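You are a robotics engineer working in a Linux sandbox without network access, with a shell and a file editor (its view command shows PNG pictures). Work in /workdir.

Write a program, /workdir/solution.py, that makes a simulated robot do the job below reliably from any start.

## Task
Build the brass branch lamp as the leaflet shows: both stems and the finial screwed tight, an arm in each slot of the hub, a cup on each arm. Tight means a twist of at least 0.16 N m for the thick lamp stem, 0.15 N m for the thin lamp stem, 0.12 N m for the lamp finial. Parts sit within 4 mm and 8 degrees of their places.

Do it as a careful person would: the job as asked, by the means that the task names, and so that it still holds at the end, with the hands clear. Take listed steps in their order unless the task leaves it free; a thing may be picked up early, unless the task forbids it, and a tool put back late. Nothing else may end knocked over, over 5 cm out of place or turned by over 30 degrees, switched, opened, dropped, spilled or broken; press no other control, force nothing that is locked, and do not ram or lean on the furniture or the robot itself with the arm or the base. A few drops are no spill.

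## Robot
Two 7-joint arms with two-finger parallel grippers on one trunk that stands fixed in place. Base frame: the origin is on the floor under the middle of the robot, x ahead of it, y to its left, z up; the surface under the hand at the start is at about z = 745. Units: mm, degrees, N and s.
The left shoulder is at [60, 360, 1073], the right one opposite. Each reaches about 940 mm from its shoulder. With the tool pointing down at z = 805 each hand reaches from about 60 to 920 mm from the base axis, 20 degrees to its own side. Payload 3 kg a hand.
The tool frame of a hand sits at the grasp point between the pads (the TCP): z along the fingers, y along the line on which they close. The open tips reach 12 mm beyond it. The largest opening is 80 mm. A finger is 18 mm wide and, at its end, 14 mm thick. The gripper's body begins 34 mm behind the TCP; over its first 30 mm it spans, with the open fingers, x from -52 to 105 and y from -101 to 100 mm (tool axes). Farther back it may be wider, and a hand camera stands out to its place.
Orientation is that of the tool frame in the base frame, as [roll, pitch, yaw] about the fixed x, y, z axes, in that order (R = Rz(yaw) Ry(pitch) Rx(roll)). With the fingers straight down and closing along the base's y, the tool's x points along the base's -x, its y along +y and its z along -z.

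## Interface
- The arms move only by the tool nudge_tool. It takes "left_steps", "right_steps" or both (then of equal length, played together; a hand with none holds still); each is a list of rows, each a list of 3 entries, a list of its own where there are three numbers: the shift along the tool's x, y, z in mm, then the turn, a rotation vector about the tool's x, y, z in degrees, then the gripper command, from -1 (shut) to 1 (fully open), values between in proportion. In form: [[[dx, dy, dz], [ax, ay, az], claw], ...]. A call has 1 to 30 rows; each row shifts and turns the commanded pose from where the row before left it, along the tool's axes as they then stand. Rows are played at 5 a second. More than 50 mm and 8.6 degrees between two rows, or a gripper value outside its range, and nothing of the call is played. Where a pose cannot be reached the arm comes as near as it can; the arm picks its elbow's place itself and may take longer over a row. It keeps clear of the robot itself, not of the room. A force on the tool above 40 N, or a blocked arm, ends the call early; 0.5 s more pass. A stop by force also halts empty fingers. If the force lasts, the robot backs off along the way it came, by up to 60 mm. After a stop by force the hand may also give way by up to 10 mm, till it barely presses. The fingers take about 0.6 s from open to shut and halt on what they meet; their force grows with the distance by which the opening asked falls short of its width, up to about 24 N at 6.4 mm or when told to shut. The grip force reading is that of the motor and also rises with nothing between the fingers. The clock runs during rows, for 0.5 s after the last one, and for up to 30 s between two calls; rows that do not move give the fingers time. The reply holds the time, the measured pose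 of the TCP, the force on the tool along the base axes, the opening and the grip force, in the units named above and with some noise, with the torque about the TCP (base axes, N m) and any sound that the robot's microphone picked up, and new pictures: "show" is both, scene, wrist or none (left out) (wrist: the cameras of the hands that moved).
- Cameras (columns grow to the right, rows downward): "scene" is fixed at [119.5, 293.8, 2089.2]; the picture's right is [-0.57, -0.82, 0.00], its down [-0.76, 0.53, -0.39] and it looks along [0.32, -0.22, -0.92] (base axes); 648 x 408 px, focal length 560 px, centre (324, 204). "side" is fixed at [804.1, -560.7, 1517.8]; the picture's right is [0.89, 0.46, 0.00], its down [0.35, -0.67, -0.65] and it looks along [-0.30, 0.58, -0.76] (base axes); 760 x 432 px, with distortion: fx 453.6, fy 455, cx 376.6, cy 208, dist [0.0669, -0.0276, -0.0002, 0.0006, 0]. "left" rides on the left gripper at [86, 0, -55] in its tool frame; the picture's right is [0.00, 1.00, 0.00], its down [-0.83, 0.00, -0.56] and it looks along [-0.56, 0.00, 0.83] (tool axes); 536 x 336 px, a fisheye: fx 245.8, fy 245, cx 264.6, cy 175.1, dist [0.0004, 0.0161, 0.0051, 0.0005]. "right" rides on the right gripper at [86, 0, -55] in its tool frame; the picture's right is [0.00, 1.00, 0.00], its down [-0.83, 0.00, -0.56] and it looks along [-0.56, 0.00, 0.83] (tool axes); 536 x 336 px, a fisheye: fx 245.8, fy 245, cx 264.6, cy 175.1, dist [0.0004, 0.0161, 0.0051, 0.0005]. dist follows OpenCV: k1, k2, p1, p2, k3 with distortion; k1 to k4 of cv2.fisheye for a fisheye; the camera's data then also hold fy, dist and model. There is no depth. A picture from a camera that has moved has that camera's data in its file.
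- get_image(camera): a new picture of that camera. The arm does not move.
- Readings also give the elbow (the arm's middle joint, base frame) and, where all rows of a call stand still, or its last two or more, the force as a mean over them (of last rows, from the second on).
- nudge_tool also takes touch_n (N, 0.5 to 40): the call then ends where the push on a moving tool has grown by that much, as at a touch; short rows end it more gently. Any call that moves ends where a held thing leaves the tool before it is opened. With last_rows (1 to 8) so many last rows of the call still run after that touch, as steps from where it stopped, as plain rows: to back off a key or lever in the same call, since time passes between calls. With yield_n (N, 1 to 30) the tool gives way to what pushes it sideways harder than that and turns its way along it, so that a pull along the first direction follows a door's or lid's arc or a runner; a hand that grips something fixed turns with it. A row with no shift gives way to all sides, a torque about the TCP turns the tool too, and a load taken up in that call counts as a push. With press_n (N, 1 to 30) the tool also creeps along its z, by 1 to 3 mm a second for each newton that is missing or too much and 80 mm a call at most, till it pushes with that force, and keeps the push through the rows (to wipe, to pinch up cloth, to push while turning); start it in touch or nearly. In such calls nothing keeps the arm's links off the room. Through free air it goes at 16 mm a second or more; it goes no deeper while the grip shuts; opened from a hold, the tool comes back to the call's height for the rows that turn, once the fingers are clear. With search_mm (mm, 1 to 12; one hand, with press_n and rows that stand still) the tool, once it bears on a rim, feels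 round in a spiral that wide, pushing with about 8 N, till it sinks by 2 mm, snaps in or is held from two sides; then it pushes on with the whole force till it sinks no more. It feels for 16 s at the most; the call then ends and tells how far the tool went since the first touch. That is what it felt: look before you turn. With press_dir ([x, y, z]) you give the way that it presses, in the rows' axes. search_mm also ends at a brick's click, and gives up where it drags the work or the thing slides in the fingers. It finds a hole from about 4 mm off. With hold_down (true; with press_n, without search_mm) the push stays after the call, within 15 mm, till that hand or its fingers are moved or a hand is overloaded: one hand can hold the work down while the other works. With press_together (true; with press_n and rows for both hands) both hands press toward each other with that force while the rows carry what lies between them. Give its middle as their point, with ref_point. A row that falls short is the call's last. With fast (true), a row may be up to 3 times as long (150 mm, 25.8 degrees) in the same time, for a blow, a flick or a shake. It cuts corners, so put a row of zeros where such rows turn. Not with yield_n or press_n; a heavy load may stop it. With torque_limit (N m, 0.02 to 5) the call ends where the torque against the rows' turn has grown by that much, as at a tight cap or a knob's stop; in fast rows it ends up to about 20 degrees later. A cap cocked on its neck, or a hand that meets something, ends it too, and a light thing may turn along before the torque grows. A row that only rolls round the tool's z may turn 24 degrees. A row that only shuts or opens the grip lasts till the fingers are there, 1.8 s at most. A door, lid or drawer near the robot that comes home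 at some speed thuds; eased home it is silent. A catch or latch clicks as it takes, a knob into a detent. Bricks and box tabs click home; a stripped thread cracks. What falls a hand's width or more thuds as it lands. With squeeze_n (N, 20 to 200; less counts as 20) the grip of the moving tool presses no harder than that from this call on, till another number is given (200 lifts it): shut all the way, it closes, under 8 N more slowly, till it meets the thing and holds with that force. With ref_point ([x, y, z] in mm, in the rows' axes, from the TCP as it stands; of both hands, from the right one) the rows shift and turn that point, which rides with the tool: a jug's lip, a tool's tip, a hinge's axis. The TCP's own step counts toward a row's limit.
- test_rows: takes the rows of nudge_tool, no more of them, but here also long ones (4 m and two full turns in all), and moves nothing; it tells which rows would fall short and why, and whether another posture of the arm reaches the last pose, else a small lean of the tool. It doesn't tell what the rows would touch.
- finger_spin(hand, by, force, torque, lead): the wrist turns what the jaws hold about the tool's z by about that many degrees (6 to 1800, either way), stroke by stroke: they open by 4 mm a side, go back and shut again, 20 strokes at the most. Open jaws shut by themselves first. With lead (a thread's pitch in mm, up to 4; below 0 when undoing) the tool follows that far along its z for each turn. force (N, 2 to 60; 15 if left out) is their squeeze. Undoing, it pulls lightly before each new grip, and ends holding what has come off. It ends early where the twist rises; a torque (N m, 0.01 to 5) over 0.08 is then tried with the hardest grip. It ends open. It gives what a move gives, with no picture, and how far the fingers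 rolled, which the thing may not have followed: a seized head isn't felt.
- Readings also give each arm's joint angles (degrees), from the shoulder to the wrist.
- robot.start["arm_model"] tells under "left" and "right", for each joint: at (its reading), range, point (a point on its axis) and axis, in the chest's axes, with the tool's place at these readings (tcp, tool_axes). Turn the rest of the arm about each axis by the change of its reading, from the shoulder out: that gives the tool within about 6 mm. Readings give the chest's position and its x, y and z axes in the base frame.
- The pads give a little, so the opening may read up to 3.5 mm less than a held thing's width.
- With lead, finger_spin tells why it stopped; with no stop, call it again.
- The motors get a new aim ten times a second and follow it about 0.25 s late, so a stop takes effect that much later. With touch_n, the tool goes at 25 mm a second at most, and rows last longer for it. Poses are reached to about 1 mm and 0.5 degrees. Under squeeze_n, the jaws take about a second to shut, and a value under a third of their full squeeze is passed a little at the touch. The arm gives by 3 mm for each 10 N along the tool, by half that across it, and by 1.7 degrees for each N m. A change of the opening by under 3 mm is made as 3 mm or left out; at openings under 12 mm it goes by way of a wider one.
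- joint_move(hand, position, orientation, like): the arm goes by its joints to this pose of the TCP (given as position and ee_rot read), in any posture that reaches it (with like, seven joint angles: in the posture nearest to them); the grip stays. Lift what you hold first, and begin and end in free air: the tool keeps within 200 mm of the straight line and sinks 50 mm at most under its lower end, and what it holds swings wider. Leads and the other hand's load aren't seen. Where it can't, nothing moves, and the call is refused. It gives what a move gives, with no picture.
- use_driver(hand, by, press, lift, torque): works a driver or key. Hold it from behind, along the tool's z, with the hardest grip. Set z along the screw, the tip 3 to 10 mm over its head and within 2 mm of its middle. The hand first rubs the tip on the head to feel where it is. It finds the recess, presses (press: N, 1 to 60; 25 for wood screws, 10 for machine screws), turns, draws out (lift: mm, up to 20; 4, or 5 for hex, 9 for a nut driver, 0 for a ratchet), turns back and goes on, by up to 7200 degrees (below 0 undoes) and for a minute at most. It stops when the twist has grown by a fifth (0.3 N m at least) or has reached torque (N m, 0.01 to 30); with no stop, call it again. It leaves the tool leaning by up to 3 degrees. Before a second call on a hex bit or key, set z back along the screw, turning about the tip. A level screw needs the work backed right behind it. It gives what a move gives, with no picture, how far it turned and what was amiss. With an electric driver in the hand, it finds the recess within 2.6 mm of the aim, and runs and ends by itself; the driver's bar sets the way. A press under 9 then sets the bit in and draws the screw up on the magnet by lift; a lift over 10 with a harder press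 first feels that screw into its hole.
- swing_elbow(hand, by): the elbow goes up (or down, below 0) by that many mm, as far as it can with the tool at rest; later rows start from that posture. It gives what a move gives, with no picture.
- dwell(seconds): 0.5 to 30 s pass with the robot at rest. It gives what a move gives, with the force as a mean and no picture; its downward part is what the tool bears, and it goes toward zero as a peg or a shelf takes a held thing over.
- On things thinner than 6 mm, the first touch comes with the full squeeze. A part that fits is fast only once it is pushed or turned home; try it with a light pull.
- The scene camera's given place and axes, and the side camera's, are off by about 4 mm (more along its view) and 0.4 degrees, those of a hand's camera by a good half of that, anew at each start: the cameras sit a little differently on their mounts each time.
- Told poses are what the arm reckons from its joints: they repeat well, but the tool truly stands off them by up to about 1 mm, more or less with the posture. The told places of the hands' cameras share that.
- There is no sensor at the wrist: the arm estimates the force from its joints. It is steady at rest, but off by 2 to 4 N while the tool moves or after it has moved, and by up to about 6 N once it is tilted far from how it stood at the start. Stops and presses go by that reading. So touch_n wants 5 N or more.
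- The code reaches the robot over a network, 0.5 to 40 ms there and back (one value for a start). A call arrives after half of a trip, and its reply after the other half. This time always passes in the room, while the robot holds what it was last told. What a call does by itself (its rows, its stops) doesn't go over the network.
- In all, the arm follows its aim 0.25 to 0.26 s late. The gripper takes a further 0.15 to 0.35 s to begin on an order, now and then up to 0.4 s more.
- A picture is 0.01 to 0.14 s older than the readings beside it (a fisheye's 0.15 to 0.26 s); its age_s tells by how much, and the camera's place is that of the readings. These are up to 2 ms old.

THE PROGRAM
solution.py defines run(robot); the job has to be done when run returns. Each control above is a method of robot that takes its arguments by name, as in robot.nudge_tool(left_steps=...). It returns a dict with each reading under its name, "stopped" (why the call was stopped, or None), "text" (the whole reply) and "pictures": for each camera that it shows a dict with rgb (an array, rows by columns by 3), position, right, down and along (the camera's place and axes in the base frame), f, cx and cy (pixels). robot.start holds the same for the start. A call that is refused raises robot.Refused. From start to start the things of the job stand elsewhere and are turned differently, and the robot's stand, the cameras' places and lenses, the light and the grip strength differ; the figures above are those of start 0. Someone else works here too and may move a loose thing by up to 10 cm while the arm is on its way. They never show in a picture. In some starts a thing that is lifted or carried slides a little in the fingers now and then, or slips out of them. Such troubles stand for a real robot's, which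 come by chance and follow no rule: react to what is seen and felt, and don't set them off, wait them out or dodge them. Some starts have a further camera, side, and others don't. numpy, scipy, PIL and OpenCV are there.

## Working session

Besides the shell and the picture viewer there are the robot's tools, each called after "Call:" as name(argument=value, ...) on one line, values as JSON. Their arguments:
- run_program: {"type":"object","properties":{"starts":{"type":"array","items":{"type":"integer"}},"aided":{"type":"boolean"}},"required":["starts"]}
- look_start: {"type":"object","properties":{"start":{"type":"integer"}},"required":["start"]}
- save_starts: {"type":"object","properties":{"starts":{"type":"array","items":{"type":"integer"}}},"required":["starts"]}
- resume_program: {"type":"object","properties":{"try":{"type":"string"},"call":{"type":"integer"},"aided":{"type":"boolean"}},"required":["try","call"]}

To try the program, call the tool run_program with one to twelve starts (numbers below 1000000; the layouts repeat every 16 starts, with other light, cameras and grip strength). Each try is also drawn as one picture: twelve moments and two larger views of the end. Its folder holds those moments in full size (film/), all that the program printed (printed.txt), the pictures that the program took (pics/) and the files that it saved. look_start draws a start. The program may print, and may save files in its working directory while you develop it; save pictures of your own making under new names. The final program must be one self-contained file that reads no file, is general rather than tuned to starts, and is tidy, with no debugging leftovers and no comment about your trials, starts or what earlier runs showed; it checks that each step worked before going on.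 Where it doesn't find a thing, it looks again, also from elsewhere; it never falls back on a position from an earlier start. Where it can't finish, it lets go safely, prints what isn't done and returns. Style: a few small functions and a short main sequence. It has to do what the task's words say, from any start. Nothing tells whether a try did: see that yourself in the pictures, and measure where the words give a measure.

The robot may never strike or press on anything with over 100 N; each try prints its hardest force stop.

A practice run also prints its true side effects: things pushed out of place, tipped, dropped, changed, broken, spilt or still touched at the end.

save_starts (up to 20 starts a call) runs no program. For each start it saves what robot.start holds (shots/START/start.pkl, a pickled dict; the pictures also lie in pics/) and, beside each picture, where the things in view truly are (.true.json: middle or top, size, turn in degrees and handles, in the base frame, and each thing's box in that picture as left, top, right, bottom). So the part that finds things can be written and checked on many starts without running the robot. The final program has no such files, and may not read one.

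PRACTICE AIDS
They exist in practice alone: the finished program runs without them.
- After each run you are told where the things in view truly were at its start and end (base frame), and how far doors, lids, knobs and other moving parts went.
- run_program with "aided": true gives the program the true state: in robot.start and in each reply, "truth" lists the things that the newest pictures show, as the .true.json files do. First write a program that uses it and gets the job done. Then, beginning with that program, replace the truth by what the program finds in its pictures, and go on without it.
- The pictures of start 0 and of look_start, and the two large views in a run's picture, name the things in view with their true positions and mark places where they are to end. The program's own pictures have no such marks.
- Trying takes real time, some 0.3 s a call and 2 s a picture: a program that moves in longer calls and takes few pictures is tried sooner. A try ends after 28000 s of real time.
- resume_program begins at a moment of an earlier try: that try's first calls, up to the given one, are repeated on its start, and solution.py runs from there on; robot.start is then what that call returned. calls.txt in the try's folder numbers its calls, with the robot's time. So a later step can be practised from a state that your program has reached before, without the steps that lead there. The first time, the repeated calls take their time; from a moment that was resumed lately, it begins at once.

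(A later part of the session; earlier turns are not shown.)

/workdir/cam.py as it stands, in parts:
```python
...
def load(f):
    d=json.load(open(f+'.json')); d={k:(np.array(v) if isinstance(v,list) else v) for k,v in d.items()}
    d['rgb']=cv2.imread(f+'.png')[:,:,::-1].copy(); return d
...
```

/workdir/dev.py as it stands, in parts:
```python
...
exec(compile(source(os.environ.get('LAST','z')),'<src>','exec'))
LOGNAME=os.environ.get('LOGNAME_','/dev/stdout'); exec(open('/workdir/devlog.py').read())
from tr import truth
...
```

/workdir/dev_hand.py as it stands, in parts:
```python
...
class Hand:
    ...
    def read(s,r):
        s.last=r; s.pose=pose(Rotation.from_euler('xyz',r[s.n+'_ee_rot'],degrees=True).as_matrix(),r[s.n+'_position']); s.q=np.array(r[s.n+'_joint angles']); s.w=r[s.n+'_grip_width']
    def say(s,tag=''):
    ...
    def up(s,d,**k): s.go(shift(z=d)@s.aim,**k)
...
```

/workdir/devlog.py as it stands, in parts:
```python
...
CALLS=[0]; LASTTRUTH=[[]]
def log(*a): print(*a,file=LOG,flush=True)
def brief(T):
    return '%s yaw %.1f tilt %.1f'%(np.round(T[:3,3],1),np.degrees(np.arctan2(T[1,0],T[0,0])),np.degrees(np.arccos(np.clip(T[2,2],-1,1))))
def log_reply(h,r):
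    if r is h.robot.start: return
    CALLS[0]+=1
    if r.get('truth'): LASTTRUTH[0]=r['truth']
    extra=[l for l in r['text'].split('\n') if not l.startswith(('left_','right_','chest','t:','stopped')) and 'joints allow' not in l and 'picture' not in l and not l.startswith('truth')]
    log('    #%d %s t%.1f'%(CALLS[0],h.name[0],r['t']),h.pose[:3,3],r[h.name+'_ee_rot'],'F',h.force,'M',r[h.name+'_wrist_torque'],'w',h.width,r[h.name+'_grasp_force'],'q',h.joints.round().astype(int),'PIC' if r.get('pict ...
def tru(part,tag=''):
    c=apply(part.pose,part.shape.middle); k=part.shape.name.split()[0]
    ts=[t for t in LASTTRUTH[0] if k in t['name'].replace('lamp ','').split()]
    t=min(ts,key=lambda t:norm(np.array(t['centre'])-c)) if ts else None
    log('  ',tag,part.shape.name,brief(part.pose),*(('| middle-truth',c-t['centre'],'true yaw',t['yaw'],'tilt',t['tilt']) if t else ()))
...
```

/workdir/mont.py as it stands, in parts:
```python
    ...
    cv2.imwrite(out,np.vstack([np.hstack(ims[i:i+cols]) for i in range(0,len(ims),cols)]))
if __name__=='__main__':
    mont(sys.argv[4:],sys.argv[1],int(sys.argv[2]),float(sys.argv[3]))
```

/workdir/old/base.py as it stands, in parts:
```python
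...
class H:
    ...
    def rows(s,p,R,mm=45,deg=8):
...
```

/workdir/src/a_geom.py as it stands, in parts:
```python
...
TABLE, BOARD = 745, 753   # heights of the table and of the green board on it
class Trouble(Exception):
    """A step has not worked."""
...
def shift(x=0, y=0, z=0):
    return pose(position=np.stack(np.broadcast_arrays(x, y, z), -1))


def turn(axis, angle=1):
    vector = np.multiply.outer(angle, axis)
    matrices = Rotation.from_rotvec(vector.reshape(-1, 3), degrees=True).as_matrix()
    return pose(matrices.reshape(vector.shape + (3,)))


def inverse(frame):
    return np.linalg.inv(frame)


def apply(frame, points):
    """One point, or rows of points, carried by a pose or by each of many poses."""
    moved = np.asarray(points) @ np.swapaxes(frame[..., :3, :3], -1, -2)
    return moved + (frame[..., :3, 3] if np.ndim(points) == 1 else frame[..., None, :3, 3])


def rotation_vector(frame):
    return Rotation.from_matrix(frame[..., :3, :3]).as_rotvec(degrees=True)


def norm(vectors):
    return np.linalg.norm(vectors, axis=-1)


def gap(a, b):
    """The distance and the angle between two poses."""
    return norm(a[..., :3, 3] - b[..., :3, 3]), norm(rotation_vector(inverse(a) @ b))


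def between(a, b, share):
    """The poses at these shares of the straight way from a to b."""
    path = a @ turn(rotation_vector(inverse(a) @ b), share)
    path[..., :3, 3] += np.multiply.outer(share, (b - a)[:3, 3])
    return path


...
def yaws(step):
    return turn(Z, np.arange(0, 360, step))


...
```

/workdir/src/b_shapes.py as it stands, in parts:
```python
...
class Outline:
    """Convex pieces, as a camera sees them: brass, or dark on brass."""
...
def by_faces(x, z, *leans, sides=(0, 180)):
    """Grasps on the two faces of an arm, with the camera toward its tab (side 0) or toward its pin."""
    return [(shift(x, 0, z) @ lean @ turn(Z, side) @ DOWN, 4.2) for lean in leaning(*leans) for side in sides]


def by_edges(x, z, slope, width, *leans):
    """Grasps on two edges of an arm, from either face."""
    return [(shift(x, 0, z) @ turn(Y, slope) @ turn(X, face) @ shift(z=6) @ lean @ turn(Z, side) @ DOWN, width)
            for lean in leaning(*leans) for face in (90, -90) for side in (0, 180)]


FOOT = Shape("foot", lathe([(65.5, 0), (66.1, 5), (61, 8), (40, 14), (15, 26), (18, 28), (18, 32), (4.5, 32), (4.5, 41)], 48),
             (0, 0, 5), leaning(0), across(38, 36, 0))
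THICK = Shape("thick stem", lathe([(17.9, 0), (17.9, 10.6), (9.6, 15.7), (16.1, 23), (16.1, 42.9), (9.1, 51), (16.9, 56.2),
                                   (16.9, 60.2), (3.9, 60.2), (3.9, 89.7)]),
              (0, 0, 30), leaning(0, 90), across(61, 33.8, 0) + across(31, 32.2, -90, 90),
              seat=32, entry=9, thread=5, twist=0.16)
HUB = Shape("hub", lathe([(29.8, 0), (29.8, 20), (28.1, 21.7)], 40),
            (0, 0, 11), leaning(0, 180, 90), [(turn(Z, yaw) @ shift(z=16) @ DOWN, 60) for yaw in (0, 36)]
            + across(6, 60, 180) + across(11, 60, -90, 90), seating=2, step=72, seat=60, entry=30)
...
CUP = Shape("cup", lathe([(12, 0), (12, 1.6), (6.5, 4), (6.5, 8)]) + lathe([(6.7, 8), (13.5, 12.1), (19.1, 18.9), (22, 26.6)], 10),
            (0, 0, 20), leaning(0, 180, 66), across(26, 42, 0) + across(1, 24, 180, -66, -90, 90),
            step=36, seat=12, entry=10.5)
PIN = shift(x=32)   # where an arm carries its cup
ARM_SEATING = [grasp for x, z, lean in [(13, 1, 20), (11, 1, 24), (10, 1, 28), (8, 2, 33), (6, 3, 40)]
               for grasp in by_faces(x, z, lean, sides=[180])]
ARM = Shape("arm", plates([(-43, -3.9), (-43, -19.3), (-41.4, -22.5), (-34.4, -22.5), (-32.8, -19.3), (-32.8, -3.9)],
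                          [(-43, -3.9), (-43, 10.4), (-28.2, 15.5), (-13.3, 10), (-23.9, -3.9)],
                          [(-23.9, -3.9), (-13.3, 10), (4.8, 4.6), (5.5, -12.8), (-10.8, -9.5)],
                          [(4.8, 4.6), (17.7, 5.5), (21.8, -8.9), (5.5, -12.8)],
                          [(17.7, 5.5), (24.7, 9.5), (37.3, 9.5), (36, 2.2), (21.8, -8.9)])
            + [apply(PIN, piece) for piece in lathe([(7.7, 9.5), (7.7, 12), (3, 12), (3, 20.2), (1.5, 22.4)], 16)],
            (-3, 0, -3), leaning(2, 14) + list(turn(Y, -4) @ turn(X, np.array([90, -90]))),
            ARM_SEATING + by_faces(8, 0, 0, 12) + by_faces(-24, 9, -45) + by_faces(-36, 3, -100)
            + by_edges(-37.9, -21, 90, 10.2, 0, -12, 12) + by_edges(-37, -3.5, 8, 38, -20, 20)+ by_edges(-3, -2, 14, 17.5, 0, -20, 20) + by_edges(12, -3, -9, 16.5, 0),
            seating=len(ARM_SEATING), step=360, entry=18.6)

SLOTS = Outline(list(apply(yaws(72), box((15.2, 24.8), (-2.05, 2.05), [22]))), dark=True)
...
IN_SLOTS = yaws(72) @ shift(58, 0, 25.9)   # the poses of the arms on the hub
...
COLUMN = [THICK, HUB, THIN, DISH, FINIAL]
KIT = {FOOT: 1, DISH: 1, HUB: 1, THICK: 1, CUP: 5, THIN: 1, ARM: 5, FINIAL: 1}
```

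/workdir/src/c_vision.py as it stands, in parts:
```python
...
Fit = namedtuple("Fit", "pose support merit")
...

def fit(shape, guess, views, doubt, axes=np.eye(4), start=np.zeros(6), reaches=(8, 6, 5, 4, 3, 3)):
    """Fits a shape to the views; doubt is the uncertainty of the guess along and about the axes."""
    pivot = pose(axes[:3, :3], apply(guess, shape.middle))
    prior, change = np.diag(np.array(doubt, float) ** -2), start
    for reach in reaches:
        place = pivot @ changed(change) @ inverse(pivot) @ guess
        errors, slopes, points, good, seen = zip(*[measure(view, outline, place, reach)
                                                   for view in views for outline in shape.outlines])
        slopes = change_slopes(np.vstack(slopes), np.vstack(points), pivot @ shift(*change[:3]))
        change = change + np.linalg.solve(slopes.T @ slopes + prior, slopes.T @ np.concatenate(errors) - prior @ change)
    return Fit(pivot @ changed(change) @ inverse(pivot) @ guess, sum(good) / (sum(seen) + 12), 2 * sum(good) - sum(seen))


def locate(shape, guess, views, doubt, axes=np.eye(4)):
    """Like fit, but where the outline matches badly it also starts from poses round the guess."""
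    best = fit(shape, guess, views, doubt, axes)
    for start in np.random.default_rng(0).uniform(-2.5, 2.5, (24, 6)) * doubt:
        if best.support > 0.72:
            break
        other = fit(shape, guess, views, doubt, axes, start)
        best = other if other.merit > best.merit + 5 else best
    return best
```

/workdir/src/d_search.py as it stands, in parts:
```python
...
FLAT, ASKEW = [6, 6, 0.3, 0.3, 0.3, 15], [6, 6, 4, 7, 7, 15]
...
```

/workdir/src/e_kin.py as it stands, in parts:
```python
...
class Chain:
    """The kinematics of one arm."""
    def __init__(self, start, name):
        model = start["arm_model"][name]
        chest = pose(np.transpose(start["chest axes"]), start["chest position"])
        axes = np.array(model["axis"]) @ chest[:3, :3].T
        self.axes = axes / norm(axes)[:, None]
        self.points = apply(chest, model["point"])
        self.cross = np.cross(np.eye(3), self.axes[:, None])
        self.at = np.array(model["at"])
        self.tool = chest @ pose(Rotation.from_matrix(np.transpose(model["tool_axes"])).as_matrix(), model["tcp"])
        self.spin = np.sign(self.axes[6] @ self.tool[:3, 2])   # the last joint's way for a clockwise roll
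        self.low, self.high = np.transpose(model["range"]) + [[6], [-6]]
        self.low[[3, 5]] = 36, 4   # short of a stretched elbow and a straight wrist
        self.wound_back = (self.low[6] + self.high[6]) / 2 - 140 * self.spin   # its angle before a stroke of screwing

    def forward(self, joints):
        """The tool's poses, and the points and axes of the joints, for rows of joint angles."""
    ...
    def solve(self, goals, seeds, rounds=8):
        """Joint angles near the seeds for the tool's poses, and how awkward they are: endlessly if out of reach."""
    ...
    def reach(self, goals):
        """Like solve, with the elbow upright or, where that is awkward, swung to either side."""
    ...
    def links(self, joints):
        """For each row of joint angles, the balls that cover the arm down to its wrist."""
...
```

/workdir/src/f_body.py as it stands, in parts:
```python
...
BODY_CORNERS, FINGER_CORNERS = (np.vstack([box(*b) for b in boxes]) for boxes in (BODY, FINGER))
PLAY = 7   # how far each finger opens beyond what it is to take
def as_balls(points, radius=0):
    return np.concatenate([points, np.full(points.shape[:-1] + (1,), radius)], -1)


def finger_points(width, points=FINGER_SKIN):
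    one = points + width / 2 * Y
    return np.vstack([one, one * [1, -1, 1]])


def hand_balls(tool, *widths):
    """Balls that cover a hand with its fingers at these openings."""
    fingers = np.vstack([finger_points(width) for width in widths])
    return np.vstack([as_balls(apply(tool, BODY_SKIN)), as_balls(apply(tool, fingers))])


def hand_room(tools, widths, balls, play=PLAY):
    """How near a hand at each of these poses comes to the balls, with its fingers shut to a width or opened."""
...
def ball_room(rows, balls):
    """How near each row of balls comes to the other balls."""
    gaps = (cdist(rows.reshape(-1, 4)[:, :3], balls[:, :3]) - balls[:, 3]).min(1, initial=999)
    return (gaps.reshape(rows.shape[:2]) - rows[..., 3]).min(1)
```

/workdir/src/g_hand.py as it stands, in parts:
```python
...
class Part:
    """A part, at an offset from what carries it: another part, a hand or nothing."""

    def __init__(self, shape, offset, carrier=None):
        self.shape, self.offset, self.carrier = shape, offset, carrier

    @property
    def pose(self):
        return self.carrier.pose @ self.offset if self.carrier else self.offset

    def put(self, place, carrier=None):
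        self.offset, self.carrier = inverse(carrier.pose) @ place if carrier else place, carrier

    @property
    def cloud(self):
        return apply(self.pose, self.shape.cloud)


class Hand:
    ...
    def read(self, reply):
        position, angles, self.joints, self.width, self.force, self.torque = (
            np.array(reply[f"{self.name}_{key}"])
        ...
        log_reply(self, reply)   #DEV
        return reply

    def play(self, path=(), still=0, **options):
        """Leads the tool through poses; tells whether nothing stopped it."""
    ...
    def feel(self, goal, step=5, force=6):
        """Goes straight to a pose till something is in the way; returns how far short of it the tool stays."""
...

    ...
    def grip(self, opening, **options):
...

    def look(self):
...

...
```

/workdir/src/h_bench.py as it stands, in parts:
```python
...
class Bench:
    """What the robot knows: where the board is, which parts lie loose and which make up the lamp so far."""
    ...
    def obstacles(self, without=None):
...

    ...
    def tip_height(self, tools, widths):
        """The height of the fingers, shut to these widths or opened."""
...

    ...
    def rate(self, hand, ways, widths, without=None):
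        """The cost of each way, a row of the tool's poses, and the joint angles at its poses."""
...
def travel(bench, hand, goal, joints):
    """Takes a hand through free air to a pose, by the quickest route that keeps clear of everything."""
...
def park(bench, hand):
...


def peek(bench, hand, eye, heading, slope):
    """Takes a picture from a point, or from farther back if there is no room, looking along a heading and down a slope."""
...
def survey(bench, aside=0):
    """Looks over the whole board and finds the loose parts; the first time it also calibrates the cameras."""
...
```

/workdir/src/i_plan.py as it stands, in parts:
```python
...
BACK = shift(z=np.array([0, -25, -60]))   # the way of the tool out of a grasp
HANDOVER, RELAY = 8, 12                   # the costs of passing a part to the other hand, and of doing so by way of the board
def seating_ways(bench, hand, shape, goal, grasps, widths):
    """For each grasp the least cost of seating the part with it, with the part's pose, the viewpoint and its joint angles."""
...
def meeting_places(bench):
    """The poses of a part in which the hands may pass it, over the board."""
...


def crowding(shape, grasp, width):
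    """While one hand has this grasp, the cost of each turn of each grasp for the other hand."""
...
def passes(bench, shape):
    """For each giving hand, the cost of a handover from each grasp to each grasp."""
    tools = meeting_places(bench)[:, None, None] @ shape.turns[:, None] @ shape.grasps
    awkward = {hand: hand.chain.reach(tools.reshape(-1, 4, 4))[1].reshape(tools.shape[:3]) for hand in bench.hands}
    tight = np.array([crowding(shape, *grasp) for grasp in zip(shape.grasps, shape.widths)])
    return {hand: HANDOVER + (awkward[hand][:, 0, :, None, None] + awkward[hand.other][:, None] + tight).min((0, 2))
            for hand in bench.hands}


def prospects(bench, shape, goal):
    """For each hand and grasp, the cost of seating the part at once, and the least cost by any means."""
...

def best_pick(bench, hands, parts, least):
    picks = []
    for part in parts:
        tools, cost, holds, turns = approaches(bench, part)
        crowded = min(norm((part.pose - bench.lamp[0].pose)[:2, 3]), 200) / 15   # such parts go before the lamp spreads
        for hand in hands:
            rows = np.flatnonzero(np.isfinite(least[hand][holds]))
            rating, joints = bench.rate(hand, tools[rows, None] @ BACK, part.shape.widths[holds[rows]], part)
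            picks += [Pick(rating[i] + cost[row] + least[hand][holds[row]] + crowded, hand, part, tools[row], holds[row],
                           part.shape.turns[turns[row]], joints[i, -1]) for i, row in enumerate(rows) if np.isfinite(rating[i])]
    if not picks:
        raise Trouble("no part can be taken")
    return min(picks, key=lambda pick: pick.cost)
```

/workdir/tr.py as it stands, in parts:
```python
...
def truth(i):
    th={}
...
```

```bash
cd /workdir && python3 - <<'EOF'
p='/workdir/src/b_shapes.py'; s=open(p).read()
old=s[s.index("            ARM_SEATING + by_faces(8"):s.index("            seating=len(ARM_SEATING)")]
new="""            ARM_SEATING + by_faces(8, 0, 0, 12) + by_faces(-24, 9, -45, sides=[0]) + by_faces(-36, 3, -100)
            + by_edges(-37.9, -21, 90, 10.2, 0, 12) + by_edges(-3, -2, 14, 17.5, 0, -20, 20) + by_edges(12, -3, -9, 16.5, 0),
"""
s=s.replace(old,new); open(p,'w').write(s)
p='/workdir/src/c_vision.py'; s=open(p).read()
s=s.replace('''def fit(shape, guess, views, doubt, axes=np.eye(4), start=np.zeros(6), reaches=(8, 6, 5, 4, 3, 3)):
    """Fits a shape to the views; doubt is the uncertainty of the guess along and about the axes."""
    pivot = pose(axes[:3, :3], apply(guess, shape.middle))
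''','''def fit(shape, guess, views, doubt, pivot=None, start=np.zeros(6), reaches=(8, 6, 5, 4, 3, 3)):
    """Fits a shape to the views; doubt is the uncertainty of the guess along and about the axes of the pivot."""
    pivot = pose(position=apply(guess, shape.middle)) if pivot is None else pivot
''')
s=s.replace("def locate(shape, guess, views, doubt, axes=np.eye(4)):","def locate(shape, guess, views, doubt, pivot=None):").replace("doubt, axes)","doubt, pivot)").replace("doubt, axes, start)","doubt, pivot, start)")
open(p,'w').write(s)
EOF
cat > src/j_carry.py <<'EOF'


# ---------------------------------------------------------------- taking and passing parts

IN_HAND = [2, 0.6, 2, 2, 4, 1.5]   # the doubt about a held part, along and about the tool's axes


def close_on(hand, part, hold):
    """Shuts the fingers on a part; tells whether they hold it as meant."""
    hand.grip(0)
    log("  width", hand.width, "nominal", part.shape.widths[hold])  #DEV
    return abs(hand.width - part.shape.widths[hold]) < 2.5 + 0.05 * hand.width


def take(hand, part, hold, ideal):
    """Records a part in the hand, squared by the pads; ideal is where the tool would be for an exact grasp."""
    off = inverse(ideal) @ hand.pose
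    grasp = part.shape.grasps[hold] @ shift(off[0, 3], 0, off[2, 3]) @ turn(Y, rotation_vector(off)[1])
    part.put(hand.pose @ inverse(grasp), hand)
    hand.part, hand.hold = part, hold


def check_hold(hand, views):
    """Measures how the part sits in the fingers."""
    part = hand.part
    if hand.empty:
        raise Trouble(f"the {part.shape.name} has slipped out")
    result = locate(part.shape, part.pose, views, IN_HAND, hand.pose)
    change = inverse(hand.pose) @ result.pose @ inverse(part.pose) @ hand.pose  #DEV
    log("  hold", part.shape.name, "support %.2f" % result.support, result.merit, "change", change[:3, 3], rotation_vector(change))  #DEV
    if result.support > 0.45:
        part.put(result.pose, hand)
    tru(part)  #DEV


def let_go(hand):
    hand.grip(hand.width + 2 * PLAY)
    hand.part = None
    hand.move(hand.aim @ BACK[2])


def pick(bench, shape, least):
    """Picks up the loose part of this shape that is easiest to seat; returns the hand."""
    choice = best_pick(bench, bench.hands, [part for part in bench.loose if part.shape is shape], least)
    hand, part = choice.hand, choice.part
    log("pick", shape.name, hand.name, "hold", choice.hold, "cost %.1f" % choice.cost, brief(part.pose))  #DEV
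    park(bench, hand.other)
    for _ in range(3):
        travel(bench, hand, choice.tool @ BACK[2], choice.joints)
        result = locate(shape, part.pose, [hand.look()], FLAT)
        log("  see support %.2f" % result.support, "moved", gap(result.pose, part.pose))  #DEV
        if result.support < 0.55:
            raise Trouble(f"the {shape.name} is not where it was")
        part.put(result.pose)
        tru(part)  #DEV
        choice = best_pick(bench, [hand], [part], least, choice)
        if np.all(np.less(gap(hand.pose, choice.tool @ BACK[2]), (20, 20))):
            break
    width = shape.widths[choice.hold]
    hand.opening = min(width + 2 * PLAY, 80)
    hand.move(choice.tool @ BACK[1], 12)
    low = bench.tip_height(choice.tool[None], np.array([width]))[0] < 1.5
    short = hand.feel(choice.tool @ shift(z=1.5 * low), 3)
    log("  short %.1f" % short, "low", low)  #DEV
    if short > 4.5 or not close_on(hand, part, choice.hold):
        raise Trouble(f"the {shape.name} was not gripped")
    bench.loose.remove(part)
    take(hand, part, choice.hold, part.pose @ choice.turn @ shape.grasps[choice.hold])
    hand.move(shift(z=45) @ hand.aim, 15)
    check_hold(hand, [hand.look()])
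    return hand


def meeting(bench, giver, least):
    """The best way for the other hand to take a part over: its grasp, and both hands' poses and joint angles."""
    taker, shape, places = giver.other, giver.part.shape, meeting_places(bench)
    after = crowding(shape, giver.grasp, giver.width) + least[taker]
    first, giving = bench.rate(giver, (places @ giver.grasp)[:, None] @ BACK[[2, 0]], giver.width, giver.part)
    first += np.abs(giving[:, 1] - giver.joints).max(1) / 80
    places, first, giving = (column[np.argsort(first)[:40]] for column in (places, first, giving[:, 1]))
    options = []
    for index in np.argsort(after, None)[:6]:
        turned, hold = np.unravel_index(index, after.shape)
        grasp = shape.turns[turned] @ shape.grasps[hold]
        second, taking = bench.rate(taker, (places @ grasp)[:, None] @ BACK[[0, 2]], shape.widths[hold], giver.part)
        cost = first + second + after[turned, hold] + np.abs(taking[:, 1] - taker.joints).max(1) / 80
        options += [(cost[i], hold, grasp, places[i], giving[i], taking[i]) for i in np.flatnonzero(np.isfinite(cost))]
    for cost, hold, grasp, place, giving, taking in sorted(options, key=lambda option: option[0]):
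        arms = ball_room(taker.chain.links(taking), giver.balls(giving)).min()
        if min(arms, ball_room(giver.chain.links(giving[None]), taker.balls(taking[0]))[0]) > 10:
            log("handover", giver.name, "to hold", hold, "cost %.1f" % cost, brief(place))  #DEV
            return hold, grasp, place, giving, taking[1]


def hand_over(bench, giver, hold, grasp, place, giving, taking):
    taker, part = giver.other, giver.part
    park(bench, taker)
    travel(bench, giver, place @ giver.grasp, giving)
    travel(bench, taker, part.pose @ grasp @ BACK[2], taking)
    check_hold(giver, [giver.look(), taker.look()])
    if np.isinf(crowding(part.shape, giver.grasp, giver.width)[:, hold].min()):
        raise Trouble(f"the {part.shape.name} has slid in the fingers")
    taker.opening = min(part.shape.widths[hold] + 2 * PLAY, 80)
    taker.move(part.pose @ grasp @ shift(z=-45), 8)
    if taker.feel(part.pose @ grasp) > 3 or not close_on(taker, part, hold):
        raise Trouble(f"the {part.shape.name} was not handed over")
    take(taker, part, hold, part.pose @ grasp)
    let_go(giver)
    check_hold(taker, [giver.look(), taker.look()])


def put_down(bench, hand, taker=None):
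    """Sets the held part down in a free spot of the board; with a taker, in one where that hand can pick it up."""
    part, shape = hand.part, hand.part.shape
    spots = np.array([(x, y) for x in range(-110, 111, 22) for y in range(-350, 351, 25)]) + bench.board
    free = cKDTree(bench.obstacles(part)[:, :2]).query(spots)[0] - norm(shape.cloud - shape.middle).max()
    spots = spots[np.argsort(norm(spots - (400, 0 if taker else hand.pose[1, 3])) - 20 * np.minimum(free, 25))[:16]]
    rests = [shift(*-apply(rest, shape.middle)[:2], -apply(rest, shape.cloud)[:, 2].min()) @ rest for rest in shape.rests]
    places = (shift(*spots.T, BOARD)[:, None, None] @ yaws(45)[:, None] @ np.array(rests)).reshape(-1, 4, 4)
    places = places[((places @ hand.grasp)[:, 2, 2] < -0.6) & (bench.tip_height(places @ hand.grasp, np.full(len(places), hand.width)) > -3)]
    tools = places @ hand.grasp
    cost, joints = bench.rate(hand, np.stack([tools @ BACK[2], tools, shift(z=40) @ tools], 1), hand.width, part)
    if taker:
        cost += np.minimum(bench.rate(taker, (places @ shape.grasps[0])[:, None] @ BACK, shape.widths[0], part)[0], 50)
    if np.isinf(cost.min(initial=np.inf)):
        raise Trouble(f"there is no place for the {shape.name}")
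    best = np.argmin(cost + 3 * tools[:, 2, 2])
    log("put down", brief(places[best]), cost[best])  #DEV
    park(bench, hand.other)
    travel(bench, hand, shift(z=40) @ tools[best], joints[best, 2])
    hand.feel(shift(z=-2) @ tools[best], 3)
    part.put(places[best])
    bench.loose.append(part)
    let_go(hand)


def fetch(bench, shape, goal):
    """Gets a part into a hand, and into a grasp, that can seat it at the goal."""
    direct, least = prospects(bench, shape, goal)
    log("fetch", shape.name, brief(goal), "direct", [cost[shape.seating] for cost in direct.values()])  #DEV
    for _ in range(6):
        hand = next((hand for hand in bench.hands if hand.part), None) or pick(bench, shape, least)
        now = np.inf
        if shape.seating[hand.hold] and hand.grasp[2, 2] < (-0.98 if shape.thread else 0):
            now = seating_ways(bench, hand, shape, goal, hand.grasp[None], hand.width)[0][0]
        passed = (passes(bench, shape)[hand][hand.hold] + least[hand.other]).min()
        relayed = RELAY + min(cost.min() for cost in direct.values()) + (0 if shape.seating[hand.hold] and shape is not ARM else 30)
        if now <= min(passed, relayed) + 2 and np.isfinite(now):
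            return hand
        way = passed < relayed and meeting(bench, hand, least)
        if way:
            hand_over(bench, hand, *way)
        else:
            put_down(bench, hand, min(direct, key=lambda other: direct[other].min()))
    raise Trouble(f"no hand can seat the {shape.name}")
EOF
cat > src/k_fit.py <<'EOF'


# ---------------------------------------------------------------- looking at the lamp

def find_lamp(bench, views):
    """Corrects where the lamp stands."""
    foot = bench.lamp[0]
    outline = Outline([apply(inverse(foot.pose) @ part.pose, piece) for part in bench.lamp for piece in part.shape.pieces])
    outline.name = "lamp"  #DEV
    result = locate(outline, foot.pose, views, [4, 4, 0.01, 0.01, 0.01, 0.01], foot.pose)
    log("  lamp support %.2f" % result.support, "moved", (result.pose - foot.pose)[:2, 3], "to", result.pose[:2, 3])  #DEV
    if result.support < 0.45:
        raise Trouble("the lamp is not where it was")
    foot.put(result.pose)


def find_slots(hub, views):
    """Corrects how the hub is turned."""
    fits = [fit(SLOTS, hub.pose @ turn(Z, yaw), views, [0.3, 0.3, 0.05, 0.01, 0.01, 6], hub.pose) for yaw in range(-30, 31, 12)]
    best = max(fits, key=lambda result: result.merit)
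    log("  slots", [(round(f.support, 2), round(rotation_vector(inverse(hub.pose) @ f.pose)[2], 1)) for f in fits])  #DEV
    hub.put(hub.pose @ turn(Z, rotation_vector(inverse(hub.pose) @ best.pose)[2]), hub.carrier)


def is_seated(part, goal, views):
    """Measures a part on the lamp and tells whether it sits where it belongs."""
    doubt = [0.7, 1.5, 2, 1, 1.5, 2] if part.shape is ARM else [0.1, 0.1, 3, 0.7, 0.7, 8]
    result = locate(part.shape, part.pose, views, doubt, pose(goal[:3, :3], apply(goal, part.shape.middle)))
    off = inverse(goal) @ result.pose
    log("  seated?", part.shape.name, "support %.2f" % result.support, result.merit, off[:3, 3], rotation_vector(off))  #DEV
    if part.shape is ARM or abs(off[2, 3]) > 3:
        part.put(result.pose, part.carrier)
    tru(part)  #DEV
    return result.support > 0.45 and abs(off[2, 3]) < 3 and off[2, 2] > 0.993


def look_at_lamp(bench):
    """Looks at the lamp from both sides."""
    views = []
    for hand, heading in zip(bench.hands, (-60, 60)):
        views += peek(bench, hand, apply(pose(position=bench.lamp[0].pose[:3, 3]) @ turn(Z, heading), (-165, 0, 255)), heading, 42)
    find_lamp(bench, views)
    return views


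# ---------------------------------------------------------------- seating parts

PITCH, STROKE = 1.5, 290


def stroke(hand, axis, angle):
    """Rolls the tool clockwise about an upright axis, following the thread while it grips."""
    angles = np.linspace(0, angle, int(abs(angle) / 22) + 2)[1:]
    sink = shift(z=-PITCH * np.maximum(angles, 0) / 360)
    return hand.play(sink @ axis @ turn(Z, -angles) @ inverse(axis) @ hand.aim, fast=True)


def screw(hand, shape):
    """Screws down the part that the hand has set on its stud."""
    axis, width = pose(position=hand.part.pose[:3, 3]), hand.width
    stroke(hand, axis, min(STROKE, (hand.chain.wound_back - hand.joints[6]) * hand.chain.spin + STROKE))
    height = hand.pose[2, 3]
    hand.play([shift(z=3) @ hand.aim], still=1)
    log("  pull rise %.1f" % (hand.pose[2, 3] - height))  #DEV
    if hand.pose[2, 3] > height + 2:
        raise Trouble(f"the thread of the {shape.name} has not caught")
    hand.play([shift(z=-3) @ hand.aim])
    for _ in range(int(shape.thread / PITCH * 360 / STROKE) - 1):
        hand.grip(width + 10)
        stroke(hand, axis, -STROKE)
        hand.grip(0)
        stroke(hand, axis, STROKE)
    for _ in range(2):
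        reply = hand.read(hand.robot.finger_spin(hand=hand.name, by=720, force=15, torque=1.4 * shape.twist, lead=PITCH))
        hand.aim = hand.pose
        break


def insert(hand, goal):
    """Lowers the held part from just above its goal."""
    shape = hand.part.shape
    hand.play([shift(z=shape.entry + 2.5) @ goal @ hand.grasp])
    short = hand.feel(shift(z=shape.thread - 1.5) @ goal @ hand.grasp, 2)
    log("  inserted, short %.1f" % short, "height %.1f" % (hand.part.pose - goal)[2, 3])  #DEV


def seat(bench, hand, carrier, offset):
    """Seats the held part on its carrier and lets go of it."""
    part, shape = hand.part, hand.part.shape
    _, goals, viewpoints, joints = seating_ways(bench, hand, shape, carrier.pose @ offset, hand.grasp[None], hand.width)
    offset = inverse(carrier.pose) @ goals[0]
    log("seat", shape.name, hand.name, brief(goals[0]))  #DEV
    park(bench, hand.other)
    travel(bench, hand, viewpoints[0], joints[0])
    views = [hand.look()]
    check_hold(hand, views)
    find_lamp(bench, views)
    hand.move(shift(z=shape.entry + 6) @ carrier.pose @ offset @ hand.grasp, 15)
    views.append(hand.look())
    check_hold(hand, views[1:])
    find_lamp(bench, views)
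    goal = carrier.pose @ offset
    hand.aim = between(hand.aim, hand.pose, 0.5)
    insert(hand, goal)
    if shape.thread:
        screw(hand, shape)
    part.put(goal, carrier)
    let_go(hand)
    if not is_seated(part, goal, [hand.look()]):
        bench.loose.append(part)
        raise Trouble(f"the {shape.name} does not sit right")
    bench.lamp.append(part)
EOF
cat > src/l_main.py <<'EOF'


# ---------------------------------------------------------------- the job

def recover(bench):
    """After trouble: frees the hands and looks round again."""
    for hand in bench.hands:
        if hand.part and hand.empty:
            hand.part = None
        if not hand.part and hand.opening < 1:
            hand.grip(hand.width + 2 * PLAY)
        balls = np.vstack([bench.obstacles(hand.part), hand.other.balls()])
        if hand.pose[2, 3] < BOARD + 50 or hand_room(hand.pose[None], hand.width, balls)[0] < 25:
            hand.feel(shift(z=45) @ hand.aim if hand.part else hand.aim @ BACK[2], 10, 12)
    survey(bench)


def mount(bench, shape, carrier, offset):
    """Mounts a part at an offset from its carrier, in a few attempts; tells whether it sits there."""
    for attempt in range(5):
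        try:
            if attempt:
                recover(bench)
            seat(bench, fetch(bench, shape, carrier.pose @ offset), carrier, offset)
            return True
        except Trouble as trouble:
            print(f"{shape.name}: {trouble}")
            log("TROUBLE", trouble)  #DEV
    return False


def draw_near(bench, hand):
    """Slides the lamp by its thick stem toward the robot, if its far side would be out of reach."""
    foot, stem = bench.lamp[:2]
    moves = np.array([(-x, y, 0) for x in range(0, 46, 15) for y in (-20, 0, 20) if np.hypot(x, y) < 48])
    others = cKDTree(np.vstack([part.cloud for part in bench.loose] + [BLOCKS[:, :3] + (*bench.board, 0)])[:, :2])
    ends = foot.pose[:2, 3] + moves[:, :2]
    room = others.query(ends)[0]
    move = moves[np.argmin(np.maximum(ends[:, 0], 650) + norm(moves) / 20 - np.minimum(room, 110) / 3 + 99 * (room < 74))]
    log("draw near", move)  #DEV
    if move[0]:
        hand.feel(hand.aim @ inverse(BACK[2]), 10)
        hand.grip(0)
        hand.move(shift(*move) @ hand.aim, 5)
        foot.put(shift(*move) @ foot.pose)
        let_go(hand)
        find_lamp(bench, [hand.look()])


def best_hub_turn(bench, stem):
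    """The hub's offset from the thick stem at which the hands reach its slots most easily."""
    hubs = shift(z=HUB.seat) @ turn(Z, np.arange(0, 72, 6))
    tools = (stem.pose @ hubs)[:, None, None] @ IN_SLOTS[:, None] @ ARM.grasps[1:3]
    awkward = np.min([hand.chain.reach((shift(z=up) @ tools).reshape(-1, 4, 4))[1] for hand in bench.hands for up in [30]], 0)
    cost = np.minimum(awkward.reshape(tools.shape[:3]).min(2), 20).sum(1)
    log("hub turn", cost)  #DEV
    return hubs[np.argmin(cost + np.roll(cost, 1) + np.roll(cost, -1))]


def build_column(bench):
    for shape in COLUMN:
        carrier = bench.lamp[-1]
        offset = best_hub_turn(bench, carrier) if shape is HUB else shift(z=shape.seat)
        if not mount(bench, shape, carrier, offset):
            raise Trouble(f"the {shape.name} is not mounted")
        if shape is THICK:
            draw_near(bench, min(bench.hands, key=lambda hand: gap(hand.pose, carrier.pose)[0]))
        checkpoint(bench)  #DEV


def vacant(bench, shape, places):
    return [(carrier, offset) for carrier, offset in places
            if not any(gap(part.pose, carrier.pose @ offset)[0] < 25 for part in bench.mounted(shape))]


def build_branches(bench):
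    hub = bench.mounted(HUB)[0]
    find_slots(hub, look_at_lamp(bench))
    for carrier, offset in vacant(bench, ARM, sorted(product([hub], IN_SLOTS), key=lambda slot: -(hub.pose @ slot[1])[0, 3])):
        mount(bench, ARM, carrier, offset)
        checkpoint(bench)  #DEV
    for carrier, offset in vacant(bench, CUP, [(arm, PIN @ shift(z=CUP.seat)) for arm in sorted(bench.mounted(ARM), key=lambda arm: -arm.pose[1, 3])]):
        mount(bench, CUP, carrier, offset)
        checkpoint(bench)  #DEV


def run(robot):
    warnings.simplefilter("ignore")
    bench = Bench(robot)
    try:
        survey(bench)
        build_column(bench)
        build_branches(bench)
    except Trouble as trouble:
        print("Not done:", trouble)
    for hand in bench.hands:
        park(bench, hand)
    print("mounted", len(bench.lamp))
EOF
python3 - <<'EOF'
p='/workdir/src/g_hand.py'; s=open(p).read()
s=s.replace('''    @property
    def grasp(self):''','''    @property
    def empty(self):
        return not self.part or self.width < 0.4 * self.part.shape.widths[self.hold]

    @property
    def grasp(self):''')
open(p,'w').write(s)
p='/workdir/src/i_plan.py'; s=open(p).read()
s=s.replace('''def best_pick(bench, hands, parts, least):
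    picks = []''','''def best_pick(bench, hands, parts, least, earlier=None):
    """The cheapest way to pick up one of the parts; after an earlier choice, those near it are cheaper."""
    picks = []''')
s=s.replace('''        crowded = min(''','''        if earlier:
            cost += gap(tools, earlier.tool)[1] / 15 + gap(tools, earlier.tool)[0] / 10
        crowded = min(''')
open(p,'w').write(s)
EOF
cat >> devlog.py <<'EOF'
def checkpoint(b):
    import pickle
    names={id(p):i for i,p in enumerate(b.lamp)}
    st=dict(board=b.board,cams=[h.camera_error for h in b.hands],open=[h.opening for h in b.hands],loose=[(p.shape.name,p.pose) for p in b.loose],lamp=[(p.shape.name,p.offset,names.get(id(p.carrier))) for p in b.lamp],model=b.hands[0].robot.start['arm_model'])
    log('CHECKPOINT call',CALLS[0],'lamp',len(b.lamp))
    if globals().get('LOGNAME') is None: pickle.dump(st,open('state%d.pkl'%CALLS[0],'wb'))
EOF
cat > mock.py <<'EOF'
"""kinematic mock: vision replaced by truth + noise"""
import sys,os
os.environ['LOGNAME_']=os.environ.get('MLOG','/workdir/v/mock.log')
import dev
from dev import *
dev.time=type('T',(),{'sleep':staticmethod(lambda s:None),'time':staticmethod(time.time)})
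rng=np.random.default_rng(0)
SH={s.name:s for s in KIT}
class TP:
    def __init__(s,shape,T): s.shape=shape; s.T=T; s.by={}; s.fixed=False
def layout(n):
    res=pickle.load(open('/workdir/v/res.pkl','rb')); n%=16
    tr=truth(n); bd=[t for t in tr if 'board' in t['name']][0]['centre'][:2]
    if n in res: parts=[TP(SH[k],T) for k,T in res[n][1]]
    else:
        parts=[TP(FOOT,shift(bd[0]+20,bd[1],BOARD))]
        ref=[(k,T) for r in res.values() for k,T in r[1]]
        for t in tr:
            ks=[s for s in KIT if s.name.split()[0] in t['name'].replace('lamp ','').split() and s is not FOOT]
            if not ks: continue
            sh=ks[0]
            if t['tilt']<5 and sh is not ARM: T=turn(Z,t['yaw'])
            elif sh is ARM: T=turn(Z,t['yaw'])@(ARM.rests[0] if t['tilt']<5 else ARM.rests[1] if t['tilt']<20 else ARM.rests[2+len(parts)%2])
            else: T=turn(Z,t['yaw'])@sh.rests[1]
            c=apply(T,sh.middle); T=shift(*(np.array(t['centre'])-c))@T
            if not(sh is ARM and t['tilt']<5): T=shift(z=BOARD-apply(T,sh.cloud)[:,2].min())@T
            parts.append(TP(sh,T))
    return np.array(bd,float),parts
class Mock:
    class Refused(Exception): pass
    def __init__(s,n):
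        s.start=pickle.load(open(f'/workdir/shots/{n%16}/start.pkl','rb')); s.board,s.parts=layout(n)
        s.ch={k:Chain(s.start,k) for k in('left','right')}; s.q={k:c.at.copy() for k,c in s.ch.items()}
        s.aim={k:s.T(k) for k in s.ch}; s.w={k:80. for k in s.ch}; s.t=0; s.hits=[]; s.n=0; s.pics=0; s.hook=None
    def T(s,k): return s.ch[k].forward(s.q[k][None])[0][0]
    def reply(s,stopped=None,**x):
        r=dict(t=s.t,stopped=stopped,text='',pictures={}); s.n+=1
        for k in s.ch:
            T=s.T(k); r.update({k+'_position':T[:3,3].tolist(),k+'_ee_rot':Rotation.from_matrix(T[:3,:3]).as_euler('xyz',degrees=True).round(2).tolist(),k+'_joint angles':s.q[k].tolist(),k+'_grip_width':s.w[k],k+'_force':[0,0,0],k+'_wrist_torque':[0,0,0],k+'_grasp_force':0})
        r.update(x)
        if s.hook: s.hook(s)
        return r
    def track(s,k,G):
        c=s.ch[k]; q=s.q[k]
        for i in range(4):
            T,p,a=(x[0] for x in c.forward(q[None])); e=np.r_[(G-T)[:3,3]/300,np.radians(rotation_vector(G@inverse(T)))]
            J=np.hstack([np.cross(a,T[:3,3]-p)/300,a]).T
            q=q+np.degrees(J.T@np.linalg.solve(J@J.T+1e-4*np.eye(6),e))
            rg=np.array(s.start['arm_model'][k]['range']); q=np.clip(q,rg[:,0],rg[:,1])
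        s.setq(k,q)
    def setq(s,k,q):
        s.q[k]=q; T=s.T(k)
        for p in s.parts:
            if k in p.by and not p.fixed: p.T=T@p.by[k]
            elif k in p.by and p.shape is THICK:
                d=(T@p.by[k]-p.T)[:3,3]*[1,1,0]
                if norm(d)>3:
                    for o in s.parts:
                        if o.fixed or o.shape is FOOT: o.T=shift(*d)@o.T
        o='left' if k=='right' else 'right'
        things=[(p.shape.name,as_balls(apply(p.T,p.shape.cloud[::2]))) for p in s.parts if k not in p.by and norm(p.T[:3,3]-T[:3,3])<380]
        things+=[('fixed',np.vstack([BLOCKS,LEAFLET])+[*s.board,BOARD,0]),('other',np.vstack([s.ch[o].links(s.q[o][None])[0][:-1],hand_balls(s.T(o),s.w[o])[::2]]))]
        allb=np.vstack([b for _,b in things]); L=s.ch[k].links(q[None])
        if hand_room(T[None],s.w[k],allb,0)[0]<-0.8 or ball_room(L,allb[::3])[0]<0:
            for n,b in things:
                r=min(hand_room(T[None],s.w[k],b,0)[0],ball_room(L,b)[0])
                if r<-0.8: s.hits.append((s.n+1,k[0],n,round(float(r),1)))
        z=apply(T,np.vstack([BODY_CORNERS,finger_points(s.w[k],FINGER_CORNERS)]))[:,2].min()
        if z<TABLE-2: s.hits.append((s.n+1,k[0],'floor',round(z-BOARD,1)))
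    def claw(s,k,w):
        T=s.T(k)
        for p in s.parts:
            if k in p.by and w>s.w[k]:
                del p.by[k]
        if w<s.w[k]:
            for p in s.parts:
                l=apply(inverse(T)@p.T,p.shape.cloud); l=l[(abs(l[:,0])<9)&(l[:,2]<12)&(l[:,2]>-7)&(abs(l[:,1])<s.w[k]/2+1)]
                if len(l)>2 and np.ptp(l[:,1])>w: w=np.ptp(l[:,1]); p.by[k]=inverse(T)@p.T
        s.w[k]=w
    def nudge_tool(s,left_steps=None,right_steps=None,fast=False,touch_n=None,**x):
        k='left' if left_steps else 'right'; rows=left_steps or right_steps; assert 0<len(rows)<=30
        for d,a,g in rows:
            roll=abs(a[0])+abs(a[1])<.01
            assert norm(d)<=(150 if fast else 50) and norm(a)<=(25.8 if fast else 24 if roll else 8.6) and -1<=g<=1,(d,a,g)
            w=(g+1)*40
            if abs(w-s.w[k])>.1 and not(w<s.w[k] and any(k in p.by for p in s.parts)): s.claw(k,w); s.t+=.6*(norm(d)==0)
            s.aim[k]=s.aim[k]@shift(*d)@turn(np.array(a,float)); s.t+=max(.2,norm(d)/25 if touch_n else 0)
            if norm(a)>15:
                for p in s.parts:
                    if k in p.by and not p.fixed and p.shape.thread: p.fixed=True; p.T=shift(z=-p.shape.thread+1.5)@p.T
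            if norm(d)+norm(a)>0: s.track(k,s.aim[k])
        s.t+=.5; g=gap(s.T(k),s.aim[k])
        if g[0]>2 or g[1]>2: s.hits.append((s.n+1,k[0],'short',np.round(g,1)))
        r=s.reply()
        if any(k in p.by and p.fixed for p in s.parts) and len(rows)==2 and abs(rows[0][0][2]+3)<.1: r[k+'_position'][2]-=2.5
        return r
    def joint_move(s,hand,position,orientation,like):
        G=pose(Rotation.from_euler('xyz',orientation,degrees=True).as_matrix(),position); q0=s.q[hand]; q=np.array(like)
        g=gap(s.ch[hand].forward(q[None])[0][0],G); assert g[0]<60 and g[1]<30,g
        q=s.ch[hand].solve(G[None],q)[0][0]
        s.t+=.7+max(abs(q-q0).max()/42,norm(G[:3,3]-s.T(hand)[:3,3])/250)
        for qq in np.linspace(q0,q,3+int(abs(q-q0).max()/6))[1:]: s.setq(hand,qq)
        s.track(hand,G); s.aim[hand]=G
        return s.reply()
    def get_image(s,camera): s.t+=.3; s.pics+=1; return s.reply(pictures={camera:None})
    def finger_spin(s,hand,**k): s.t+=25; s.claw(hand,s.w[hand]+8); return s.reply(text='twist rose')
    def dwell(s,seconds): s.t+=seconds+.5; return s.reply()
def patch(m):
    dev.View=lambda *a:None; dev.find_board=lambda v:m.board; dev.landmarks=lambda b:[]; dev.calibrate=lambda *a:np.zeros((3,6)); dev.Brass=lambda *a:None
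    def mounted(p): return p.fixed or p.T[2,3]>800
    dev.search=lambda brass,views,shape,count,*a:[p.T for p in m.parts if p.shape is shape and not p.by and not mounted(p)][:count]
    def fit(shape,guess,views,doubt,pivot=None,*a,**k):
        if shape is SLOTS: return Fit(guess,.9,50-gap(guess,[p for p in m.parts if p.shape is HUB][0].T)[1]%72)
        sh=shape if isinstance(shape,Shape) else FOOT
        p=min((p for p in m.parts if p.shape is sh),key=lambda p:norm(apply(p.T-guess,sh.middle)))
        if norm(apply(p.T-guess,sh.middle))>15: return Fit(guess,.1,0)
        T=p.T
        if sh is FOOT: T=pose(guess[:3,:3],T[:3,3])
        elif sh is not ARM:
            d=inverse(T)@guess; T=T@turn(Z,np.degrees(np.arctan2(d[1,0],d[0,0])))
        return Fit(T,.9,50)
    dev.fit=dev.locate=fit
if __name__=='__main__':
    for n in map(int,sys.argv[1:]):
        m=Mock(n); patch(m); dev.CALLS[0]=0; dev.log('=========== start',n); t=time.time()
        print('--- start',n,m.board); dev.run(m)
        hits={}
        for h in m.hits: hits[h[:3]]=h[3] if h[2]=='short' else min(hits.get(h[:3],0),h[3])
        print('   sim %.0f s, calls %d, pics %d, real %.0f s'%(m.t,m.n,m.pics,time.time()-t),hits)
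EOF
python3 t1.py 1 2 4 6 7 8 9 11 12 13 14 15 > v/t1.log; grep -c times v/t1.log; grep times v/t1.log | awk '{print $NF}' | tr '\n' ' '; python3 mock.py 11
```

```text
12
16 16 16 16 16 16 16 16 16 16 16 16 Traceback (most recent call last):
  File "/workdir/mock.py", line 125, in <module>
    m=Mock(n); patch(m); dev.CALLS[0]=0; dev.log('=========== start',n); t=time.time()
  File "/workdir/mock.py", line 32, in __init__
    s.start=pickle.load(open(f'/workdir/shots/{n%16}/start.pkl','rb')); s.board,s.parts=layout(n)
                                                                                        ~~~~~~^^^
  File "/workdir/mock.py", line 13, in layout
    tr=truth(n); bd=[t for t in tr if 'board' in t['name']][0]['centre'][:2]
                    ~~~~~~~~~~~~~~~~~~~~~~~~~~~~~~~~~~~~~~~^^^
IndexError: list index out of range
```

```bash
cd /workdir && python3 - <<'EOF'
s=open('mock.py').read()
s=s.replace("""bd=[t for t in tr if 'board' in t['name']][0]['centre'][:2]""","""bd=[(671,79),(671,79),(671,129),(571,79),(571,79),(571,79),(621,29),(671,79),(621,29),(671,-21),(571,29),(671,29),(571,129),(621,129),(571,79),(621,29)][n]""")
open('mock.py','w').write(s)
EOF
python3 mock.py 11; grep -v "^    #" v/mock.log | grep -v -E "travel|survey" | cut -c1-170 | head -70
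```

```text
--- start 11 [671.  29.]
dish: the dish was not gripped
dish: the dish was not gripped
dish: the dish was not gripped
dish: the dish was not gripped
dish: the dish was not gripped
Not done: the dish is not mounted
mounted 4
   sim 364 s, calls 221, pics 65, real 6 s {(119, 'l', 'dish'): -0.8, (144, 'l', 'dish'): -0.8, (169, 'l', 'dish'): -0.8, (194, 'l', 'dish'): -0.8, (219, 'l', 'dish'): -0.8}
=========== start 11
calibration [0. 0. 0. 0. 0. 0. 0. 0. 0. 0. 0. 0.]
board [671.  29.]
fetch thick stem [691.4  28.9 785. ] yaw 0.0 tilt 0.0 direct [array([0.49]), array([0.47])]
pick thick stem right hold 0 cost 12.7 [ 571.3 -100.8  753.1] yaw 7.0 tilt 0.2
  see support 0.90 moved (np.float64(0.0), np.float64(7.880779053929803e-16))
    thick stem [ 571.3 -100.8  753.1] yaw 7.0 tilt 0.2
  short 0.0 low False
  width 33.800125571096146 nominal 33.8
  hold thick stem support 0.90 50 change [0. 0. 0.] [ 0. -0. -0.]
    thick stem [ 571.3 -100.8  798.1] yaw 97.0 tilt 0.2
seat thick stem right [691.4  28.9 785. ] yaw -150.0 tilt 0.0
  hold thick stem support 0.90 50 change [-0.  0. -0.] [-0.01  0.    0.  ]
    thick stem [661.4  80.8 845. ] yaw -150.0 tilt 0.0
  lamp support 0.90 moved [0. 0.] to [691.41  28.88]
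  hold thick stem support 0.90 50 change [-0.  0.  0.] [ 0.   -0.01 -0.  ]
    thick stem [691.4  28.9 800. ] yaw -150.0 tilt 0.0
  lamp support 0.90 moved [0. 0.] to [691.41  28.88]
  inserted, short 0.0 height 3.5
  pull rise 0.5
  seated? thick stem support 0.90 50 [-0.01  0.    0.  ] [0. 0. 0.]
    thick stem [691.4  28.9 785. ] yaw -150.0 tilt 0.0
draw near [-45   0   0]
  lamp support 0.90 moved [-0. -0.] to [646.41  28.87]
CHECKPOINT call 64 lamp 2
hub turn [20.94 21.   21.    3.34  1.18  0.54  0.19  0.15  0.62  2.8  20.63 20.93]
fetch hub [646.4  28.9 845. ] yaw -114.0 tilt 0.0 direct [array([0.76, 0.76]), array([0.76, 0.76])]
pick hub right hold 1 cost 14.3 [ 718.2 -152.6  753.5] yaw -12.9 tilt 0.1
  see support 0.90 moved (np.float64(0.0), np.float64(7.288327303400026e-16))
    hub [ 718.2 -152.6  753.5] yaw -12.9 tilt 0.1
  short 0.0 low False
  width 59.59999989379208 nominal 60
  hold hub support 0.90 50 change [-0.  0.  0.] [ 0.  0. -0.]
    hub [ 718.2 -152.6  798.5] yaw 131.1 tilt 0.1
seat hub right [646.4  28.9 845. ] yaw -42.0 tilt 0.0
  hold hub support 0.90 50 change [ 0. -0.  0.] [-0.01  0.   -0.  ]
    hub [640.1 -30.8 926. ] yaw -42.0 tilt 0.0
  lamp support 0.90 moved [0. 0.] to [646.41  28.87]
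  hold hub support 0.90 50 change [-0.  0.  0.] [ 0. -0. -0.]
    hub [646.4  28.9 881. ] yaw -42.0 tilt 0.0
  lamp support 0.90 moved [0. 0.] to [646.41  28.87]
  inserted, short 0.0 height -1.5
  seated? hub support 0.90 50 [-0.   0.  -1.5] [0. 0. 0.]
    hub [646.4  28.9 845. ] yaw -42.0 tilt 0.0
CHECKPOINT call 81 lamp 3
fetch thin stem [646.4  28.9 867. ] yaw -42.0 tilt 0.0 direct [array([0.8]), array([0.9])]
pick thin stem left hold 0 cost 13.8 [ 631.2 -161.3  753.1] yaw 18.5 tilt 0.0
  see support 0.90 moved (np.float64(0.0), np.float64(1.001068222100003e-15))
    thin stem [ 631.2 -161.3  753.1] yaw 18.5 tilt 0.0
  short 0.0 low False
  width 21.625465298793543 nominal 22.0
  hold thin stem support 0.90 50 change [-0.  0.  0.] [0. 0. 0.]
    thin stem [ 631.2 -161.3  798.1] yaw -71.5 tilt 0.0
seat thin stem left [646.4  28.9 867. ] yaw 48.0 tilt 0.0
  hold thin stem support 0.90 50 change [ 0.  0. -0.] [-0.01  0.   -0.  ]
    thin stem [691.  -11.3 926. ] yaw 48.0 tilt 0.0
  lamp support 0.90 moved [0. 0.] to [646.41  28.87]
  hold thin stem support 0.90 50 change [0. 0. 0.] [0.   0.01 0.  ]
    thin stem [646.4  28.9 881. ] yaw 48.0 tilt 0.0
  lamp support 0.90 moved [0. 0.] to [646.41  28.87]
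  inserted, short 0.0 height 4.5
  pull rise 0.5
  seated? thin stem support 0.90 50 [0. 0. 0.] [ 0. -0. -0.]
    thin stem [646.4  28.9 867. ] yaw 48.0 tilt 0.0
CHECKPOINT call 114 lamp 4
fetch dish [646.4  28.9 929. ] yaw 48.0 tilt 0.0 direct [array([1.63]), array([1.63])]
pick dish left hold 0 cost 15.4 [596.3 366.  752.6] yaw 15.0 tilt 0.3
  see support 0.90 moved (np.float64(0.0), np.float64(2.3202853925983534e-16))
    dish [596.3 366.  752.6] yaw 15.0 tilt 0.3
  short 0.0 low False
```

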